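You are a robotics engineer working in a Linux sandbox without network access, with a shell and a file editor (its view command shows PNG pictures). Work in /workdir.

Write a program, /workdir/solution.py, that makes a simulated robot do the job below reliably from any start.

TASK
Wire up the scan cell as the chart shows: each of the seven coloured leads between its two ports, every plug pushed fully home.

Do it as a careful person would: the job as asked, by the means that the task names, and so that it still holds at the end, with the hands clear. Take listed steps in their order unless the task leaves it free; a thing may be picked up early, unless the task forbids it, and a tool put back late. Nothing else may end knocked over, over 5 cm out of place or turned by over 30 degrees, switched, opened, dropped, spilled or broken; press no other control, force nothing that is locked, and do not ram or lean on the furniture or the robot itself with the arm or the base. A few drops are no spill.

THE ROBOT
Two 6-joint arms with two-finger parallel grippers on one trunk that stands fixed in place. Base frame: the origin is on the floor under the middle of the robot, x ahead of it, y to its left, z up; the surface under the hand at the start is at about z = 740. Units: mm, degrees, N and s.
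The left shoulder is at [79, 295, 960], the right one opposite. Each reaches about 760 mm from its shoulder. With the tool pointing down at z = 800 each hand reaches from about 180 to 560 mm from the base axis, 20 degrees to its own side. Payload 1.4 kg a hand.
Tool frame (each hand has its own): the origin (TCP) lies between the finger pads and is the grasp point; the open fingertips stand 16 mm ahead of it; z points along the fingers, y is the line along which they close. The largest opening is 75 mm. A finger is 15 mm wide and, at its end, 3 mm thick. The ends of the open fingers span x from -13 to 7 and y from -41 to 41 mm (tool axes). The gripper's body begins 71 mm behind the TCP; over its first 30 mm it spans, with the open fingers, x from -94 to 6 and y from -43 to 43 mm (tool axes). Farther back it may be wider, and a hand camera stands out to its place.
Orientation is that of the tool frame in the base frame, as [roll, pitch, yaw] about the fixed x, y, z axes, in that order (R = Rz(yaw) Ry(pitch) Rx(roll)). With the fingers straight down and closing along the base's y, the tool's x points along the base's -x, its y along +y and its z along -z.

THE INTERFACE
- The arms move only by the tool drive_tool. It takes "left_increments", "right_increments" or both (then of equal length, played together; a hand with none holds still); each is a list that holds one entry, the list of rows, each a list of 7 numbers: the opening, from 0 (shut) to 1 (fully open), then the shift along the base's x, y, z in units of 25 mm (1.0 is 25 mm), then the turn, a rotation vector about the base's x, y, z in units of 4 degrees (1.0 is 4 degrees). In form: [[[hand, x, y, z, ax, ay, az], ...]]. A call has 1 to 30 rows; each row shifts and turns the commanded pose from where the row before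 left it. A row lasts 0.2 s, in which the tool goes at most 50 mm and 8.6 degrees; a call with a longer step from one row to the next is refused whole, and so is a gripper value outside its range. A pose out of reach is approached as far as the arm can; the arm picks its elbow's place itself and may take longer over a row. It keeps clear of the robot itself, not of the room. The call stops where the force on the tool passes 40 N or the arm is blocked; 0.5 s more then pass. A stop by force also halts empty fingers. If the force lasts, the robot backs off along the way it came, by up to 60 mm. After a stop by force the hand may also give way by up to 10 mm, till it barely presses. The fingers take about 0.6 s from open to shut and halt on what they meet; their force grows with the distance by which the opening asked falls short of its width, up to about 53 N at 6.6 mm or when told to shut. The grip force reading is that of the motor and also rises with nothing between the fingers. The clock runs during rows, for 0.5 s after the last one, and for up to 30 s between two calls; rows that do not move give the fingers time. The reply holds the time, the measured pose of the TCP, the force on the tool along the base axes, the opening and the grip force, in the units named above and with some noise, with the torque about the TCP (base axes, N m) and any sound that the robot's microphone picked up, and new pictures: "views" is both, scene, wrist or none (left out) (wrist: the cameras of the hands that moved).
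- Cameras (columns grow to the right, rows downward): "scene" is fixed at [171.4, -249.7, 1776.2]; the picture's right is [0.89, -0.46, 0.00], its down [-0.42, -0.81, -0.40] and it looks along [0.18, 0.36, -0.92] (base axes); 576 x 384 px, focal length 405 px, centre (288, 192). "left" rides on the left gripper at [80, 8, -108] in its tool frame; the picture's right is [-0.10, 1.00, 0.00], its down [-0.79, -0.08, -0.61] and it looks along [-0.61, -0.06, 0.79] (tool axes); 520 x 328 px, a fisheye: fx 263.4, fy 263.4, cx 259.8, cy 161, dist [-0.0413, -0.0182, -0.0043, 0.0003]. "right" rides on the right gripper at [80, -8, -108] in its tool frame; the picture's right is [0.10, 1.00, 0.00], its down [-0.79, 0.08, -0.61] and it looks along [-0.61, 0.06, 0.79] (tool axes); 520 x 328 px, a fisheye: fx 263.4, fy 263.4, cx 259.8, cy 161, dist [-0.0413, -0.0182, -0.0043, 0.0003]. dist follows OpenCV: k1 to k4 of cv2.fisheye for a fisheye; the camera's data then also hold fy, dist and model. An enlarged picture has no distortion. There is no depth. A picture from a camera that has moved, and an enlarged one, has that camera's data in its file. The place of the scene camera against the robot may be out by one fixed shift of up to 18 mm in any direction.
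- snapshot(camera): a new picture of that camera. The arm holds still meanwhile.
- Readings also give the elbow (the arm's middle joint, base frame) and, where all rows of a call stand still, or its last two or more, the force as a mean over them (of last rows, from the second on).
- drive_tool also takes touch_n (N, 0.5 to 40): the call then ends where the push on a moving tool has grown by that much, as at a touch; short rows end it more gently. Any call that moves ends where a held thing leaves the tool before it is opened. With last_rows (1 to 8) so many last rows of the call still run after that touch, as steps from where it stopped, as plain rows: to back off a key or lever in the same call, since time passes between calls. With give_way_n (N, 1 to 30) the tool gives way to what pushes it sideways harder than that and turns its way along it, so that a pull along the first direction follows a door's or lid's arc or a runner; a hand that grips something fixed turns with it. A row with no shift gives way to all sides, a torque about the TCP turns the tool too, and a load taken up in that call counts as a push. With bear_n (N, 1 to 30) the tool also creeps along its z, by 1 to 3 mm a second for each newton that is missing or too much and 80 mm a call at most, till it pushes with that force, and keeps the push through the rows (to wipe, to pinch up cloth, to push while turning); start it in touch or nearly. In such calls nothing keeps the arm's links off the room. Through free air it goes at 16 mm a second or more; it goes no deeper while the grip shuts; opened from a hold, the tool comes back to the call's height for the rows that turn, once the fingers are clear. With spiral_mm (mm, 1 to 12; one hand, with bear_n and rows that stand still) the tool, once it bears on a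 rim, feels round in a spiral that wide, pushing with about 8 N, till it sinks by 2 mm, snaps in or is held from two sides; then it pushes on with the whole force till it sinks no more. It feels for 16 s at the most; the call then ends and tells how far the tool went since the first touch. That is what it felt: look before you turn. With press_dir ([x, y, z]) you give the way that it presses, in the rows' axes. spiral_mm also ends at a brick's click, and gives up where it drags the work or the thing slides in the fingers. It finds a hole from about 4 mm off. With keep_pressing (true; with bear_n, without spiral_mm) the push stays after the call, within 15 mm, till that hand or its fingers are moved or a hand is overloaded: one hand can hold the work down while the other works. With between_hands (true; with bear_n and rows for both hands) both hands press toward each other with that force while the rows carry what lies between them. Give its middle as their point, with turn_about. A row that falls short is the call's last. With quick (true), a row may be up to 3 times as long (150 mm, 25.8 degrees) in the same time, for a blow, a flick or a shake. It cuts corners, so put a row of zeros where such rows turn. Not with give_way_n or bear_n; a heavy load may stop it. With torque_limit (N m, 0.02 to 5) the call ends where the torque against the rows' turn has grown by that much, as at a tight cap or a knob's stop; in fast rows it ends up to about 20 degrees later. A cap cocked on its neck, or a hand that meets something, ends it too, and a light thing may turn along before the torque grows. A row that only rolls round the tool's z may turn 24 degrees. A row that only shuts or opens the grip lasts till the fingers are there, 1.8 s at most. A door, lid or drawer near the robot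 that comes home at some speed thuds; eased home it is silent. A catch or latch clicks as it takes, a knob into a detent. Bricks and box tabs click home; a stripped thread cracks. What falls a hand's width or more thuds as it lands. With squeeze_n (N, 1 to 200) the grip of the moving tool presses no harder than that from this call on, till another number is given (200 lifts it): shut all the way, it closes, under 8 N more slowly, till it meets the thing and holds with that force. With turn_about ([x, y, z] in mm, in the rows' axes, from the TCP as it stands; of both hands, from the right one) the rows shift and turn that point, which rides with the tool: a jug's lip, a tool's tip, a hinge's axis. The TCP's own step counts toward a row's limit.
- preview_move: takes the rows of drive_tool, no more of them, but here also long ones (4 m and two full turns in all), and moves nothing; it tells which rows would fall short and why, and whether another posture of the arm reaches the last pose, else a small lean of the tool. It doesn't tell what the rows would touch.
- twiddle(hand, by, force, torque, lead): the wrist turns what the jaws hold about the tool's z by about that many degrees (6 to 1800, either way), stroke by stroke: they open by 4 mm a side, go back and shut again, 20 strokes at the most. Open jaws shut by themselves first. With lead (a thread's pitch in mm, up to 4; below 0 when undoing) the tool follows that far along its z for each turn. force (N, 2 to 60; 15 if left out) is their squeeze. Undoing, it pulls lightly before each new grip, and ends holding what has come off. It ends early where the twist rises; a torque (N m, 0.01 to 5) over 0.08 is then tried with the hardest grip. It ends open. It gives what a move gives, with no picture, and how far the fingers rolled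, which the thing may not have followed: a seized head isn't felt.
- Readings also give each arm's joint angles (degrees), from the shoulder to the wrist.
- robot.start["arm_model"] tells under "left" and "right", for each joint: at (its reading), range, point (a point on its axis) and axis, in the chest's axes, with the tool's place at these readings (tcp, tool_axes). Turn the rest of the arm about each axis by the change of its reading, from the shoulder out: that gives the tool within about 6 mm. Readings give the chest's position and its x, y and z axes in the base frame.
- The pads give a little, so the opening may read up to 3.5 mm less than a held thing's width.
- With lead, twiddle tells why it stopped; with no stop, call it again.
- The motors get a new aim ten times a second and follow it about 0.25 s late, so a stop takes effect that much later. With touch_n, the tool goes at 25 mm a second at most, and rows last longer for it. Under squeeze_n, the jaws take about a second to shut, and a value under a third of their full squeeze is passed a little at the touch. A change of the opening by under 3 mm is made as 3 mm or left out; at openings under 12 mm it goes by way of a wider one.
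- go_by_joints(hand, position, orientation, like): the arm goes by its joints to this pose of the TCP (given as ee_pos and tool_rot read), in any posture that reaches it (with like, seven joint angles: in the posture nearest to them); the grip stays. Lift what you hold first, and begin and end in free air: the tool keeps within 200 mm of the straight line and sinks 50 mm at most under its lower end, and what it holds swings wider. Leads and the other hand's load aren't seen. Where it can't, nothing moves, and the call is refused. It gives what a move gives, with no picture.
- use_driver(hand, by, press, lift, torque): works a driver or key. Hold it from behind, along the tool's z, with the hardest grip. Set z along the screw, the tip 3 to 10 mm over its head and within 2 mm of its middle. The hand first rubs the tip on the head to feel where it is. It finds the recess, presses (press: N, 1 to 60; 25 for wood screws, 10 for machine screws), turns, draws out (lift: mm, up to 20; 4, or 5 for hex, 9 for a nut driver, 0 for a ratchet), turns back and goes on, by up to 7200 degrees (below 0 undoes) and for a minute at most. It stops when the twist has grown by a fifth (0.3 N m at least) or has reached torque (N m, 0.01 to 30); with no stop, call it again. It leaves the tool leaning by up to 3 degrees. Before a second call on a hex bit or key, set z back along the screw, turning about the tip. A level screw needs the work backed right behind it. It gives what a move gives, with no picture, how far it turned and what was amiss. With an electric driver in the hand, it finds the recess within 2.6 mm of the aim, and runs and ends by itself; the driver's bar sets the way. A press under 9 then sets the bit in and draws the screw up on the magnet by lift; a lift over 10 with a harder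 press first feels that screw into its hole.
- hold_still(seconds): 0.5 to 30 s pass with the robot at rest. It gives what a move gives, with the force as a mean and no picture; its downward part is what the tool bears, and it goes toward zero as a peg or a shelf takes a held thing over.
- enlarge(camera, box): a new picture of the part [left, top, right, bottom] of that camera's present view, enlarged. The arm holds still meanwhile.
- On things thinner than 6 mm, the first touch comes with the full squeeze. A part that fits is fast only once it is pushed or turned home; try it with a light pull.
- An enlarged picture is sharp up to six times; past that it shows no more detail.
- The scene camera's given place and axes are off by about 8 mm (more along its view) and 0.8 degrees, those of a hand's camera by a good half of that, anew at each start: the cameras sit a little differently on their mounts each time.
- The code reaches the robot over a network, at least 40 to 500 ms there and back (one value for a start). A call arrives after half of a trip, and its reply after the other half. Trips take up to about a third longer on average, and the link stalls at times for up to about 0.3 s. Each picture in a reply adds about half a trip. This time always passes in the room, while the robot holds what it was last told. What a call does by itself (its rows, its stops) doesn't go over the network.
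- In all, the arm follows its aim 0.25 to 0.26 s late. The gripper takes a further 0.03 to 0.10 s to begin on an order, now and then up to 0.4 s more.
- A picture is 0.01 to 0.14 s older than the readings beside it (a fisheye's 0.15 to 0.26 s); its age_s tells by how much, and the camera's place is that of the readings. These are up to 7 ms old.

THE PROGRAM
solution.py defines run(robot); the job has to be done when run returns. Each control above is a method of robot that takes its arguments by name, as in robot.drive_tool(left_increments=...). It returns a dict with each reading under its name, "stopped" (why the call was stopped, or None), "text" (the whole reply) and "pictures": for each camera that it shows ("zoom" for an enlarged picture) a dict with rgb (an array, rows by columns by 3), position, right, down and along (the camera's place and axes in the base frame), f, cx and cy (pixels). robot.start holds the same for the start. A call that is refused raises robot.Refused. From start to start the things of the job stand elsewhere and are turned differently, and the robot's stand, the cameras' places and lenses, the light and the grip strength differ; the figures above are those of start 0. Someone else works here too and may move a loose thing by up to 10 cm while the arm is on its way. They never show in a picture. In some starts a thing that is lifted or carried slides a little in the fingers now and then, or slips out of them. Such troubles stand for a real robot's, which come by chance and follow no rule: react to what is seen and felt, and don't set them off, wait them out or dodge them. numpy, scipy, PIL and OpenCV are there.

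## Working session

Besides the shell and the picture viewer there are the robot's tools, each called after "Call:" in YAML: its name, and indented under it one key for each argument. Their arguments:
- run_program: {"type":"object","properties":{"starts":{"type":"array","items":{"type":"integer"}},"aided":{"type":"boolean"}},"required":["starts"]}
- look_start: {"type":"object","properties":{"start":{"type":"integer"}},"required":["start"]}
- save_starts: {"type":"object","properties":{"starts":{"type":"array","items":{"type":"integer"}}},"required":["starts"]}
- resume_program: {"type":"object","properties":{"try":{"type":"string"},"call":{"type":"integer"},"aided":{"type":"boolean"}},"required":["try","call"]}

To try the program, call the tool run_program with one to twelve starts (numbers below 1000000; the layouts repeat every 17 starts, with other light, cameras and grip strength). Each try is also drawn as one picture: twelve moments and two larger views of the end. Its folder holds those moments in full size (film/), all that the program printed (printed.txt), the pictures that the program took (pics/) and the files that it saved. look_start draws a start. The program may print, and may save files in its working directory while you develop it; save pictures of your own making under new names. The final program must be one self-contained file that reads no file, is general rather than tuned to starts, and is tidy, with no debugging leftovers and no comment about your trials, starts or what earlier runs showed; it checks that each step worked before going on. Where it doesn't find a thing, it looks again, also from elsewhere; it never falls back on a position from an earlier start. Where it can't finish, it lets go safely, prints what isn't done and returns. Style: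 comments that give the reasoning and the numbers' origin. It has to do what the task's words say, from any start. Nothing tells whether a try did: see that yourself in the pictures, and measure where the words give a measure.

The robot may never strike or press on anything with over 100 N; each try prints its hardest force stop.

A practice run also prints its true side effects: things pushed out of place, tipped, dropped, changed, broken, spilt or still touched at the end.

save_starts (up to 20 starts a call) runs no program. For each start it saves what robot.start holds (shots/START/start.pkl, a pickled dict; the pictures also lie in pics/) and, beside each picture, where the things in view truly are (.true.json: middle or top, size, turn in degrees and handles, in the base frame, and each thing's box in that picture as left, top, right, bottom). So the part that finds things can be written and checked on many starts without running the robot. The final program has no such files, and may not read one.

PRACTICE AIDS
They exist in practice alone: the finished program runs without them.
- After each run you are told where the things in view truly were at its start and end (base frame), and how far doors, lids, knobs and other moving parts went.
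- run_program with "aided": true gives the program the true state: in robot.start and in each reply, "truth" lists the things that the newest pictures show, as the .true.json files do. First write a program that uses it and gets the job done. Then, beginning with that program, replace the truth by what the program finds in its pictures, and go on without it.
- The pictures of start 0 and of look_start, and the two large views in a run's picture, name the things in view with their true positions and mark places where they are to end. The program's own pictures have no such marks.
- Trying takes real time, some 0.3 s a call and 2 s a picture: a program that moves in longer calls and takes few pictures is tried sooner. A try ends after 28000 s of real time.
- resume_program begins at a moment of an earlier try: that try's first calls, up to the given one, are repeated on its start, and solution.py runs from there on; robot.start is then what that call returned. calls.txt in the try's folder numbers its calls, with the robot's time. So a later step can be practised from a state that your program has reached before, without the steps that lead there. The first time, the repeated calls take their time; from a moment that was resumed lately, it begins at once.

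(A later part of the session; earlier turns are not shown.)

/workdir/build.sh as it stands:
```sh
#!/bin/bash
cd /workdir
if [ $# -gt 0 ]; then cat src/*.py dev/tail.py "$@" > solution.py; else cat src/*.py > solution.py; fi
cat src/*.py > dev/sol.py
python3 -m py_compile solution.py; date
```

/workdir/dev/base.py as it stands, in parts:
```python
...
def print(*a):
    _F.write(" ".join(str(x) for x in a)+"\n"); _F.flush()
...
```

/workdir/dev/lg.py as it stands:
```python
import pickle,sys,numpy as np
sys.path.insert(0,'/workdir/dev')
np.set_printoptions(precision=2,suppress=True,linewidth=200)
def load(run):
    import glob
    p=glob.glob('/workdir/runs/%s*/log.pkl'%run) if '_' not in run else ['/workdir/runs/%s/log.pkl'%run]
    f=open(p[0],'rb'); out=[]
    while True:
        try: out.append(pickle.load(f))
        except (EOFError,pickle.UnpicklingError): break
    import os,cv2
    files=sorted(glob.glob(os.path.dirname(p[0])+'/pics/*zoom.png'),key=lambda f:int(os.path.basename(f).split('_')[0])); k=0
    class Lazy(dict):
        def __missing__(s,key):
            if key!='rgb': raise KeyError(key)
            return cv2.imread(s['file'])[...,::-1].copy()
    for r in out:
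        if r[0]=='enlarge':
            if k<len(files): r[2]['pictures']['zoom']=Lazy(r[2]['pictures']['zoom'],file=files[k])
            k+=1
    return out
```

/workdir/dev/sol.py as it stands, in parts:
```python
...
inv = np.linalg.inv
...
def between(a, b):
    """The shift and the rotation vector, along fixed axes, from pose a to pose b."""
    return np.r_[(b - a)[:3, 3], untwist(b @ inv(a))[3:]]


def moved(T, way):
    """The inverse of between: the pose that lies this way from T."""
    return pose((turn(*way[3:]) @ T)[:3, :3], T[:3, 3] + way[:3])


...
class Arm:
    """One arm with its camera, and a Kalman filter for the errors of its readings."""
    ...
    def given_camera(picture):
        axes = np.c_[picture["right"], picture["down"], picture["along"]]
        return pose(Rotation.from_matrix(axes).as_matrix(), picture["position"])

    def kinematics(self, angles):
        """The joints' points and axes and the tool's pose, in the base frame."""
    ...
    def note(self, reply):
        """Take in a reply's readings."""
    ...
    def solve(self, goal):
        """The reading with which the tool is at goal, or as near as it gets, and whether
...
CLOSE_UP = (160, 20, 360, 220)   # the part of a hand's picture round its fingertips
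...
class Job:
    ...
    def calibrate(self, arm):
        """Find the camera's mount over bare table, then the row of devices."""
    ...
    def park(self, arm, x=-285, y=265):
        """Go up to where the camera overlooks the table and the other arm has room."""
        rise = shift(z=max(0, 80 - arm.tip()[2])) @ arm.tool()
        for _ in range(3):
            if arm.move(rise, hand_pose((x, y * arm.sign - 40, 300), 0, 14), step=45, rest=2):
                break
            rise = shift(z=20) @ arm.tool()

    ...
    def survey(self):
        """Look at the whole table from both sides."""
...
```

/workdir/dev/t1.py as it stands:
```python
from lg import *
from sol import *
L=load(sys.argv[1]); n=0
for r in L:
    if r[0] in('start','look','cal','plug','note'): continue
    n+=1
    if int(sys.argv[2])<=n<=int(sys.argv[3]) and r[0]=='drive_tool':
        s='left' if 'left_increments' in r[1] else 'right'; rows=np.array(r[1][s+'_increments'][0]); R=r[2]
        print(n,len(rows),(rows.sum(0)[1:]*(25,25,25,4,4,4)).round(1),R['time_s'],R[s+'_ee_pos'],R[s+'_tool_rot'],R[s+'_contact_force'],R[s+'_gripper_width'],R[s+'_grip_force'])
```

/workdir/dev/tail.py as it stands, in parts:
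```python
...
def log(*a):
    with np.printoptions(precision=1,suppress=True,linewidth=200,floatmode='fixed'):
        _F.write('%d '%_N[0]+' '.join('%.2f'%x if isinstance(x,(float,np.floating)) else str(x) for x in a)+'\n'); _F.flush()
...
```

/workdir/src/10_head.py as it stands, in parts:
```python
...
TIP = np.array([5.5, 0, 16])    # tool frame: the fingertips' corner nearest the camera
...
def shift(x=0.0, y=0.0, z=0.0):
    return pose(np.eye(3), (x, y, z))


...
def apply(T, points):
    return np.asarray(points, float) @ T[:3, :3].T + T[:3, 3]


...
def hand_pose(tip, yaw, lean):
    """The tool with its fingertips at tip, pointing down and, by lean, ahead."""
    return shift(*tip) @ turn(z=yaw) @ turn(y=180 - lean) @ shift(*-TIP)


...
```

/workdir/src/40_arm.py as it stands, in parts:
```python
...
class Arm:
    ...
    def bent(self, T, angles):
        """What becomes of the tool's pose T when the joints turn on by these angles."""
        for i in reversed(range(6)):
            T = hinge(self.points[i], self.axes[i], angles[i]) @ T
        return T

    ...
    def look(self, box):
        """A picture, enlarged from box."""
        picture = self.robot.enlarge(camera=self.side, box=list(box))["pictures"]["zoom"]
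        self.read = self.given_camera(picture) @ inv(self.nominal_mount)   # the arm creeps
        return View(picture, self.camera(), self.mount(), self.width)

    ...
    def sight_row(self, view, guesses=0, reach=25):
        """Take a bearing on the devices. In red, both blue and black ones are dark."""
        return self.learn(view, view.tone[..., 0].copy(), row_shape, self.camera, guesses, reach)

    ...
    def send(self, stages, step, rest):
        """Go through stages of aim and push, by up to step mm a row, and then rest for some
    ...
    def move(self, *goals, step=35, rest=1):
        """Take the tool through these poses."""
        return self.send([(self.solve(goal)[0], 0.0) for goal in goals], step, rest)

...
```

View /workdir/tmp/a.png

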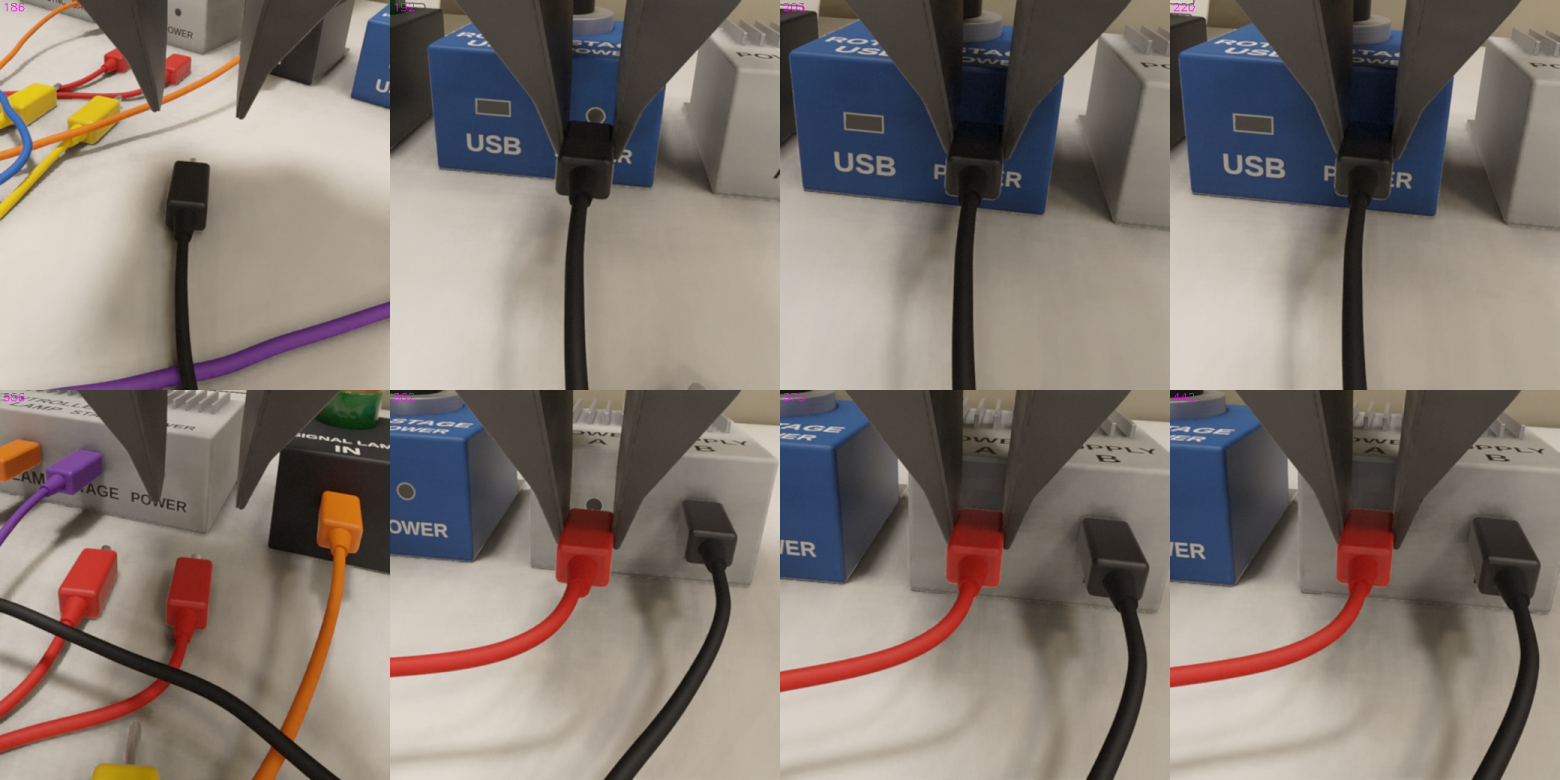

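```bash
cd /workdir/dev; cat > j1.py <<'E'
from lg import *
from sol import *
class R: pass
def ik(a,T,q):
    q=q.copy()
    for _ in range(8):
        p,ax,t=a.kinematics(q); J=np.c_[np.radians(np.cross(ax,t[:3,3]-p)),ax].T
        q+=np.linalg.solve(J,between(t,T))
    return q
def series(run):
    L=load(run); r=R(); r.start=L[0][2]; arms={s:Arm(r,s) for s in('left','right')}; cmd={s:a.read for s,a in arms.items()}
    n=0; out={s:[] for s in arms}
    for r in L:
        if r[0] in('start','look','cal','plug','note'): continue
        n+=1
        if r[0]=='drive_tool':
            s='left' if 'left_increments' in r[1] else 'right'; a=arms[s]; rows=np.array(r[1][s+'_increments'][0])
            cs=[]
            for row in rows: cmd[s]=moved(cmd[s],row[1:]*(25,25,25,4,4,4)); cs.append(cmd[s])
            a.note(r[2]); bad=bool(r[2]['stopped']) or 'out of reach' in r[2]['text']
            if bad: cmd[s]=a.read
            q=ik(a,a.read,a.angles)
            out[s].append(dict(n=n,q=q,ang=a.angles,qc=np.array([ik(a,c,q) for c in cs]),bad=bad,f=a.force,t=r[2]['time_s'],rows=rows,read=a.read,cmd=cmd[s],tq=r[2][s+'_torque'],J=np.c_[np.cross(a.axes,a.read[:3,3]-a.points)/1000,a.axes].T))
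        elif r[0]=='enlarge':
            s=r[1]['camera']; a=arms[s]
            if out[s]: out[s][-1].setdefault('late',[]).append(ik(a,a.given_camera(r[2]['pictures']['zoom'])@inv(a.nominal_mount),a.angles))
    return out
if __name__=='__main__':
    S=series(sys.argv[1])[sys.argv[2]]
    for a,b in zip(S,S[1:]):
        if int(sys.argv[3])<=b['n']<=int(sys.argv[4]):
            print(b['n'],'dcmd',b['qc'][-1]-a['qc'][-1],'dq',b['q']-a['q'],'err',b['qc'][-1]-b['q'],'tau',b['J'].T@np.r_[b['f'],b['tq']], 'creep',(b['late'][0]-b['q']) if 'late' in b else '')
E
python3 j1.py 011_start0 right 181 232 | sed 's/  */ /g;s/0\././g' | cut -c1-230
```

```text
181 dcmd [ -2.38 17.69 -16.02 -33.22 -2.05 -8.52] dq [ -2.82 16.09 -13.64 -35.46 -2.76 -8.71] err [ .42 .04 -.15 1.22 -1.24 -.77] tau [-.16 .87 1.89 1.15 .07 -.06] creep [-.01 .13 -.17 -.04 -.08 -.07]
183 dcmd [ .05 .91 -1.62 1.69 -1.22 -.92] dq [ .12 .81 -1.16 .23 -1.3 -.75] err [ .35 .14 -.61 2.68 -1.17 -.94] tau [-.17 -.11 1.04 .75 .07 .01] creep [ . .08 -.18 .11 .04 -.06]
185 dcmd [-.11 .83 -1.9 2.6 -.34 -.28] dq [-.09 1.06 -2.59 3.33 -.39 -.39] err [ .34 -.1 .09 1.96 -1.12 -.83] tau [.1 .52 1.26 .77 . . ] creep [ .05 .04 -.11 .07 .04 -.06]
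187 dcmd [-.14 -.07 .34 -.43 -.02 .13] dq [ .01 -.05 .13 .13 .05 .04] err [ .2 -.12 .29 1.39 -1.19 -.74] tau [ .16 -.91 -.93 -.42 -.01 .03] creep [-.05 .11 -.17 -.01 -.02 -.08]
189 dcmd [-.14 -.08 .19 -.42 -.06 .21] dq [-.23 -. .56 -.16 -.07 -.05] err [ .28 -.2 -.08 1.13 -1.18 -.48] tau [ .03 -.08 -.36 -.22 .01 .07] creep [ . .05 -.07 -.06 .03 -.03]
191 dcmd [-.03 .01 -.48 -.27 -.06 .28] dq [ .01 -.01 -1.07 -.06 .05 .1 ] err [ .24 -.18 .5 .93 -1.29 -.29] tau [-.52 -.17 -.44 -.29 .19 -.03] creep [-.04 .12 -.16 -.01 -.01 -.14]
193 dcmd [-.02 -. .45 -.07 -.08 .19] dq [-.01 .02 .7 -.14 -.21 -.01] err [ .23 -.2 .25 1. -1.16 -.1 ] tau [ .55 -.42 -.65 -.35 -.14 .05] creep [ .04 .08 -.15 .06 .05 -.07]
195 dcmd [-.1 .01 -.17 -.1 -.11 .12] dq [ .03 .01 -.05 .05 .12 .37] err [ .11 -.2 .13 .84 -1.4 -.34] tau [-.11 .07 .31 .24 .04 -.05] creep [-.05 .07 -.12 -.02 -.09 -.13]
197 dcmd [-.08 .02 -.21 -.06 -.14 -.15] dq [-.07 .03 -.69 .1 -.14 -.06] err [ .09 -.21 .6 .69 -1.39 -.44] tau [-.06 -.18 -.27 -.14 .06 .01] creep [ .02 .06 -.1 -.05 .06 -.09]
199 dcmd [-.23 .81 -.99 .4 -.22 -.37] dq [-.27 .37 .05 -.11 -.02 -.01] err [ .13 .23 -.44 1.2 -1.6 -.79] tau [ .28 -.04 .63 .51 -.05 -.01] creep 
200 dcmd [-.39 .68 -2.53 -8.06 1.68 .06] dq [-.29 1.44 -2.93 1.34 -.16 -.01] err [ .03 -.53 -.03 -8.2 .25 -.72] tau [ .86 1.7 5.01 3.31 -.26 -.09] creep 
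201 dcmd [ .09 .3 .3 4.33 -.88 -.14] dq [-.18 .46 -.45 -.48 -.24 -.31] err [ .3 -.69 .71 -3.4 -.39 -.56] tau [ .96 -1.21 -.1 .29 -.25 -. ] creep 
202 dcmd [ .09 .06 .33 4.58 -.91 -.1 ] dq [ .08 -.13 .41 -.23 -.23 -. ] err [ .31 -.5 .63 1.42 -1.07 -.65] tau [ .54 -2.37 -2.07 -.91 -.11 .07] creep [ .04 .05 -.14 .04 .03 -.06]
204 dcmd [ . . -. . . .] dq [-. -.06 .1 -.14 .02 -.02] err [ .31 -.44 .53 1.55 -1.1 -.63] tau [-.05 .19 .32 .19 .01 -.02] creep 
205 dcmd [ .28 -6.47 -.57 7.05 .14 .24] dq [ .28 -5.86 -.62 6.26 -.01 .03] err [ .31 -1.05 .58 2.35 -.95 -.42] tau [-.11 .91 .67 .22 .07 -.05] creep 
206 dcmd [ 6.96 -45.11 -1.05 61.28 -.52 8.5 ] dq [ 7.06 -46.15 -.07 61.82 -.03 8.47] err [ .21 -.01 -.4 1.8 -1.45 -.39] tau [-.14 .23 .28 -.03 .15 -.07] creep [-.01 .07 -.11 . .01 -.07]
211 dcmd [ 26.87 74.1 -47.29 -35.14 16.81 22.98] dq [ 26.71 74.66 -49.44 -32.72 16.3 22.45] err [ .37 -.58 1.75 -.62 -.94 .14] tau [ .19 -.64 -.35 -.05 -.06 -.01] creep [-.05 .14 -.28 .11 -.02 -.14]
213 dcmd [ 2.67 -2.83 13.08 -8.57 .29 4.05] dq [ 2.62 -3.78 15.01 -9.07 .2 4.42] err [ .42 .37 -.18 -.12 -.85 -.23] tau [-.19 -.73 -.36 -.02 .05 -.04] creep 
214 dcmd [ -3.03 9.76 -15.94 4.95 -1.14 -3.47] dq [ -3.03 9.62 -15.41 3.24 -.25 -2.79] err [ .41 .51 -.71 1.6 -1.74 -.9 ] tau [-.3 1.18 1.93 1.65 .12 -.2 ] creep 
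215 dcmd [-. -. . -. -. -.] dq [-.01 -.17 .34 -.29 .04 .02] err [ .42 .69 -1.05 1.88 -1.78 -.93] tau [ .68 -3.09 -2.75 -1.58 -.08 .25] creep 
216 dcmd [ 2.89 -12.15 8.7 4.46 1.08 2.86] dq [ 2.82 -11.24 8.33 4.19 .38 1.74] err [ .48 -.23 -.67 2.15 -1.09 .2 ] tau [ .47 1.21 .73 .18 -.2 -.02] creep 
217 dcmd [-25.25 -15. 38.51 -31.49 -9.4 -24.87] dq [-25.17 -15.65 38.78 -29.66 -9.63 -23.87] err [ .41 .43 -.95 .33 -.86 -.81] tau [ .13 .12 1.69 1.24 .05 -.03] creep [-.03 . -.09 .05 -.01 -.12]
219 dcmd [ 1.27 -1.65 6.45 -9.55 1.74 -.93] dq [ 1.21 -.92 5.99 -9.39 1.19 -.85] err [ .47 -.3 -.49 .17 -.31 -.88] tau [ .4 .72 -.24 -.3 -.22 .1 ] creep [-.01 .07 -.1 -.05 . -.17]
221 dcmd [ .27 -.65 .29 -.52 .71 -.13] dq [ .25 -.37 .1 -.12 .13 -.16] err [ .5 -.58 -.3 -.23 .26 -.86] tau [ .34 .45 -.63 -.5 -.21 .13] creep [ .01 .04 -.1 .02 .08 -.08]
223 dcmd [ .02 -.14 -.25 -.09 .51 .1 ] dq [ .21 -.4 .38 -.38 .64 .04] err [ .3 -.32 -.94 .05 .13 -.8 ] tau [-.01 .5 -.44 -.39 -.1 .09] creep [-.01 .13 -.26 .15 .03 -.08]
225 dcmd [-.18 .13 -.46 .14 .06 .31] dq [-.07 .14 -.89 1.07 .69 .03] err [ .2 -.33 -.51 -.88 -.5 -.52] tau [ .13 2.39 3.11 1.66 -.14 -.08] creep [-.04 .04 -.13 .03 -.02 -.08]
227 dcmd [-.26 .33 -.57 .47 -.71 .59] dq [-.33 .05 -.29 .43 -.54 .05] err [ .27 -.06 -.79 -.85 -.67 .03] tau [ .45 2.28 3.17 1.73 -.19 -.06] creep [-.05 .07 -.24 .14 -.02 -.13]
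229 dcmd [ .97 -1.2 6.09 -9.55 2.54 -.04] dq [ .87 -.96 5.28 -8.29 2.38 .08] err [ .37 -.29 .02 -2.11 -.51 -.09] tau [ .38 .13 .16 .1 -.14 .05] creep [-.05 .09 -.24 .08 -.01 -.15]
231 dcmd [-.24 .26 -1.75 2.76 -.7 .72] dq [-.08 .35 -1.56 2.28 -.13 .61] err [ .21 -.38 -.18 -1.63 -1.08 .02] tau [-.37 2.6 3.41 1.82 .1 -.15] creep [-.03 .06 -.12 -.02 .04 -.14]
```

```bash
cd /workdir/dev; cat > j2.py <<'E'
from j1 import *
np.set_printoptions(precision=1,floatmode='fixed')
S=series(sys.argv[1])[sys.argv[2]]
for a,b in zip(S,S[1:]):
    if int(sys.argv[3])<=b['n']<=int(sys.argv[4]):
        print(b['n'],'dcmd',between(a['cmd'],b['cmd']),'d',between(a['read'],b['read']),'err',between(b['read'],b['cmd']),'f',b['f'])
E
python3 j2.py 011_start0 right 181 232 | sed 's/  */ /g;s/\([ []-\?\)0\./\1./g' | cut -c1-230;  python3 j2.py 011_start109 left 1 90 | sed 's/  */ /g;s/\([ []-\?\)0\./\1./g' | cut -c1-230
```

```text
181 dcmd [140.9 55.9 -31.1 -3.2 -4.0 76.0] d [137.3 53.7 -30.7 -3.4 -3.1 75.1] err [-5.6 5.2 -1.7 .3 1.3 1.7] f [-4.7 -1.5 .0]
183 dcmd [ .2 3.4 -1.7 .3 1.2 1.5] d [ 3.0 5.2 -1.1 .7 .2 1.4] err [-8.4 3.4 -2.3 -.1 2.4 1.8] f [-4.0 -1.3 1.7]
185 dcmd [-.5 -.2 -.8 -.3 1.5 .3] d [ .5 .2 -.5 -.4 1.8 .4] err [-9.4 3.0 -2.5 -.0 2.1 1.6] f [-3.5 -.6 .1]
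187 dcmd [ .0 -1.0 -.5 .1 -.1 -.2] d [-1.2 -.4 -.5 -.1 .2 -.1] err [-8.2 2.4 -2.6 .2 1.8 1.4] f [1.2 .7 1.5]
189 dcmd [ .9 -.6 .3 .2 -.3 -.3] d [-2.5 -2.5 -2.6 -.1 .4 -.2] err [-4.8 4.3 .3 .5 1.1 1.3] f [ 1.1 .5 -.2]
191 dcmd [ 4.1 1.3 2.7 .4 -.7 -.2] d [ 7.0 2.0 5.6 .3 -1.1 -.1] err [-7.7 3.6 -2.6 .6 1.5 1.2] f [ 1.5 -.7 -.1]
193 dcmd [-2.6 -.5 -2.1 .1 .4 -.2] d [-4.0 -.6 -3.5 .0 .6 .1] err [-6.2 3.7 -1.2 .6 1.3 .9] f [1.1 1.5 .4]
195 dcmd [ 1.6 .0 .9 .2 -.2 -.1] d [ .1 .2 .1 .1 -.0 -.3] err [-4.8 3.6 -.4 .8 1.1 1.1] f [-.8 -.5 .3]
197 dcmd [ 1.6 .0 1.0 .1 -.2 .1] d [ 3.9 .9 3.1 .2 -.5 .1] err [-7.1 2.7 -2.6 .6 1.4 1.2] f [.6 .1 .2]
199 dcmd [ 2.7 -.9 -2.1 -.1 .2 .2] d [-.4 -2.4 -3.1 -.1 .3 -.3] err [-4.0 4.2 -1.5 .7 1.3 1.6] f [-2.5 .0 1.1]
200 dcmd [45.8 3.9 22.4 1.3 -9.9 -1.4] d [ 9.5 .5 1.3 .2 -.1 -.2] err [32.3 7.6 19.5 1.7 -8.6 .5] f [-15.0 -2.0 1.9]
201 dcmd [-19.3 -1.8 -12.7 -.7 4.9 .7] d [ 3.5 -.2 -.8 .2 -.4 .2] err [ 9.5 6.1 7.6 .9 -3.2 1.0] f [-2.9 1.2 3.5]
202 dcmd [-20.5 -2.1 -9.6 -.6 5.0 .7] d [-1.6 1.0 -.7 .2 .1 .2] err [-9.4 2.9 -1.3 .2 1.7 1.4] f [1.8 1.6 4.1]
204 dcmd [.0 .0 .0 .0 .0 .0] d [ .1 -.1 .2 -.0 -.1 .0] err [-9.5 3.0 -1.5 .2 1.8 1.4] f [-.7 -.3 -.1]
205 dcmd [-8.0 .0 45.0 .0 .0 .0] d [-6.0 .9 41.7 .1 -.2 .3] err [-11.5 2.1 1.8 .1 2.0 1.2] f [-.2 -.3 -1.9]
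206 dcmd [-247.8 -31.5 227.0 -1.2 14.8 -.8] d [-251.2 -31.3 227.6 -1.5 15.1 -.7] err [-8.0 1.9 1.2 .7 1.8 1.0] f [ .3 -.7 -1.3]
211 dcmd [ 182.6 320.8 -249.7 .8 -15.5 .0] d [ 181.8 321.2 -244.7 1.0 -14.7 .5] err [-7.2 1.5 -3.8 .2 1.0 .6] f [-.2 .2 1.2]
213 dcmd [-33.3 2.5 -33.9 .6 1.0 -.9] d [-35.8 -.3 -34.9 .5 1.4 -1.2] err [-4.7 4.3 -2.8 .3 .7 .9] f [ .2 -.4 1.5]
214 dcmd [ 39.0 2.8 -14.1 -.1 -.1 .4] d [ 44.0 4.9 -13.0 .7 -1.6 -.5] err [-9.7 2.2 -3.9 -.5 2.1 1.9] f [-4.8 -5.5 .4]
215 dcmd [.0 .0 .0 .0 .0 .0] d [ .2 -.1 .2 .1 -.1 -.0] err [-9.9 2.3 -4.1 -.5 2.2 1.9] f [3.2 5.0 3.5]
216 dcmd [-35.0 -.2 65.0 .0 .0 .0] d [-35.9 .7 58.0 -.3 .6 1.2] err [-9.0 1.5 2.9 -.3 1.6 .7] f [-.7 .4 -2.2]
217 dcmd [ 87.4 -210.2 -37.2 -.9 -1.8 .3] d [ 77.8 -215.2 -34.9 -1.6 -.3 -.5] err [.6 6.4 .6 .3 .1 1.5] f [-6.0 -2.2 1.9]
219 dcmd [-1.6 5.2 -4.2 .3 -4.9 1.1] d [-2.0 6.2 -8.3 .6 -4.3 1.3] err [ 1.0 5.4 4.7 -.0 -.5 1.4] f [ 2.1 1.9 -2.4]
221 dcmd [ 1.7 1.2 5.1 -.2 -1.1 -.0] d [ .1 1.9 2.8 -.0 -.4 .3] err [ 2.6 4.7 7.0 -.2 -1.1 1.0] f [ 2.9 2.2 -2.1]
223 dcmd [ 2.6 .0 2.8 -.1 -.6 -.4] d [ .1 .1 2.2 -.3 -.6 -.2] err [ 5.0 4.6 7.6 -.0 -1.1 .9] f [ 2.7 1.3 -2.0]
225 dcmd [ 2.5 -.4 1.2 .2 -.2 -.5] d [ 2.1 -1.8 1.9 -.6 .0 -.5] err [ 5.4 6.1 6.9 .9 -1.3 .9] f [-5.6 -2.3 -2.7]
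227 dcmd [ .9 .7 -.8 .8 .5 -.3] d [ .6 -1.1 .1 .3 .4 -.1] err [ 5.8 7.9 6.0 1.3 -1.2 .6] f [-6.4 -1.9 -2.3]
229 dcmd [-.8 1.0 -3.1 .4 -5.1 -.6] d [-.6 .5 -3.6 .2 -4.4 -.6] err [ 5.5 8.3 6.5 1.4 -1.9 .8] f [-.6 .6 -.1]
231 dcmd [ .6 .7 1.4 .3 1.4 -.3] d [ .7 .5 .9 -.0 1.0 -.5] err [ 5.4 8.5 7.0 1.8 -1.5 .9] f [-5.6 -3.3 -2.8]
3 dcmd [ 95.6 -60.0 30.5 -.0 -15.0 -.0] d [ 94.9 -61.7 30.9 -.3 -14.8 -.9] err [ 2.1 .7 -2.3 .2 -.5 .6] f [-3.4 1.5 -.4]
6 dcmd [-141.5 50.9 173.5 .2 5.4 -1.3] d [-138.9 52.1 168.0 .7 4.4 -.6] err [-.6 -.5 3.2 -.3 .5 -.1] f [ .8 -.3 -.9]
```

```bash
cd /workdir
cat > dev/x5.py <<'E'

def _x(robot):
    job=Job(robot)
    if not all(job.calibrate(a) for a in job.arms): return
    job.survey()
    rng=np.random.default_rng(int(abs(robot.start['left_ee_pos'][0])*10))
    arm=job.arms[rng.integers(2)]
    y=rng.choice([60,195,331]) if arm.sign>0 else rng.choice([-100,-274,-436])
    arm.opening=15
    goal=hand_pose((-48,y,45),0,30)
    arm.move(shift(-30,0,40)@goal,goal,rest=2)
    A=arm.aim; tip=apply(A,TIP)
    J=np.c_[np.radians(np.cross(arm.axes,tip-arm.points)),arm.axes].T
    d=np.linalg.solve(J,[8,0,0,0,0,0]); log('arm',arm.side,y,'d',d)
    m=np.array([.8,1.2,1.6,3,2,2]); dl=-np.sign(d)*np.maximum(abs(d),m)
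    dl[4]=-np.sign(J[1,0]*dl[0]*J[1,4])*m[4]; dl[3]=-np.sign(J[0,3])*m[3]
    log('dl',dl,J@dl)
    for s in range(6):
        for k in range(7):
            B=moved(A,np.r_[rng.normal(size=3)*(.5,1,1),rng.normal(size=3)*.3])
            if s==0: st=[B]
            if s==1: st=[shift(-10)@B,shift(-10)@B,shift(-5)@B,B]
            if s==2: st=[arm.bent(B,dl*f) for f in (1,1,.5,0)]
            if s==3: st=[arm.bent(B,dl*f) for f in (1,1,.6,.3,.15,.07,0)]
            if s==4: st=[arm.bent(B,dl*f) for f in (1,1,0)]
            if s==5: st=[arm.bent(B,np.sign(dl)*m*f) for f in (.8,-.65,.5,-.4,.3,-.2,0)]
            arm.send([(T,0.) for T in st],40,1)
            _pk.dump(('note',_N[0],dict(s=s,k=k,aim=B,read=arm.read)),_LF)
            if s in (2,3) : arm.sight_row(arm.look(CLOSE_UP))
            if s in (1,2,3) and k>2:
                arm.send([(shift(2)@B,0.),(shift(4)@B,0.)],40,1)
                _pk.dump(('note',_N[0],dict(s=s+10,k=k,aim=shift(4)@B,read=arm.read)),_LF)
    job.park(arm)
_run=_x
E
bash build.sh dev/x5.py
```

```text
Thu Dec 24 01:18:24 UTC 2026
```

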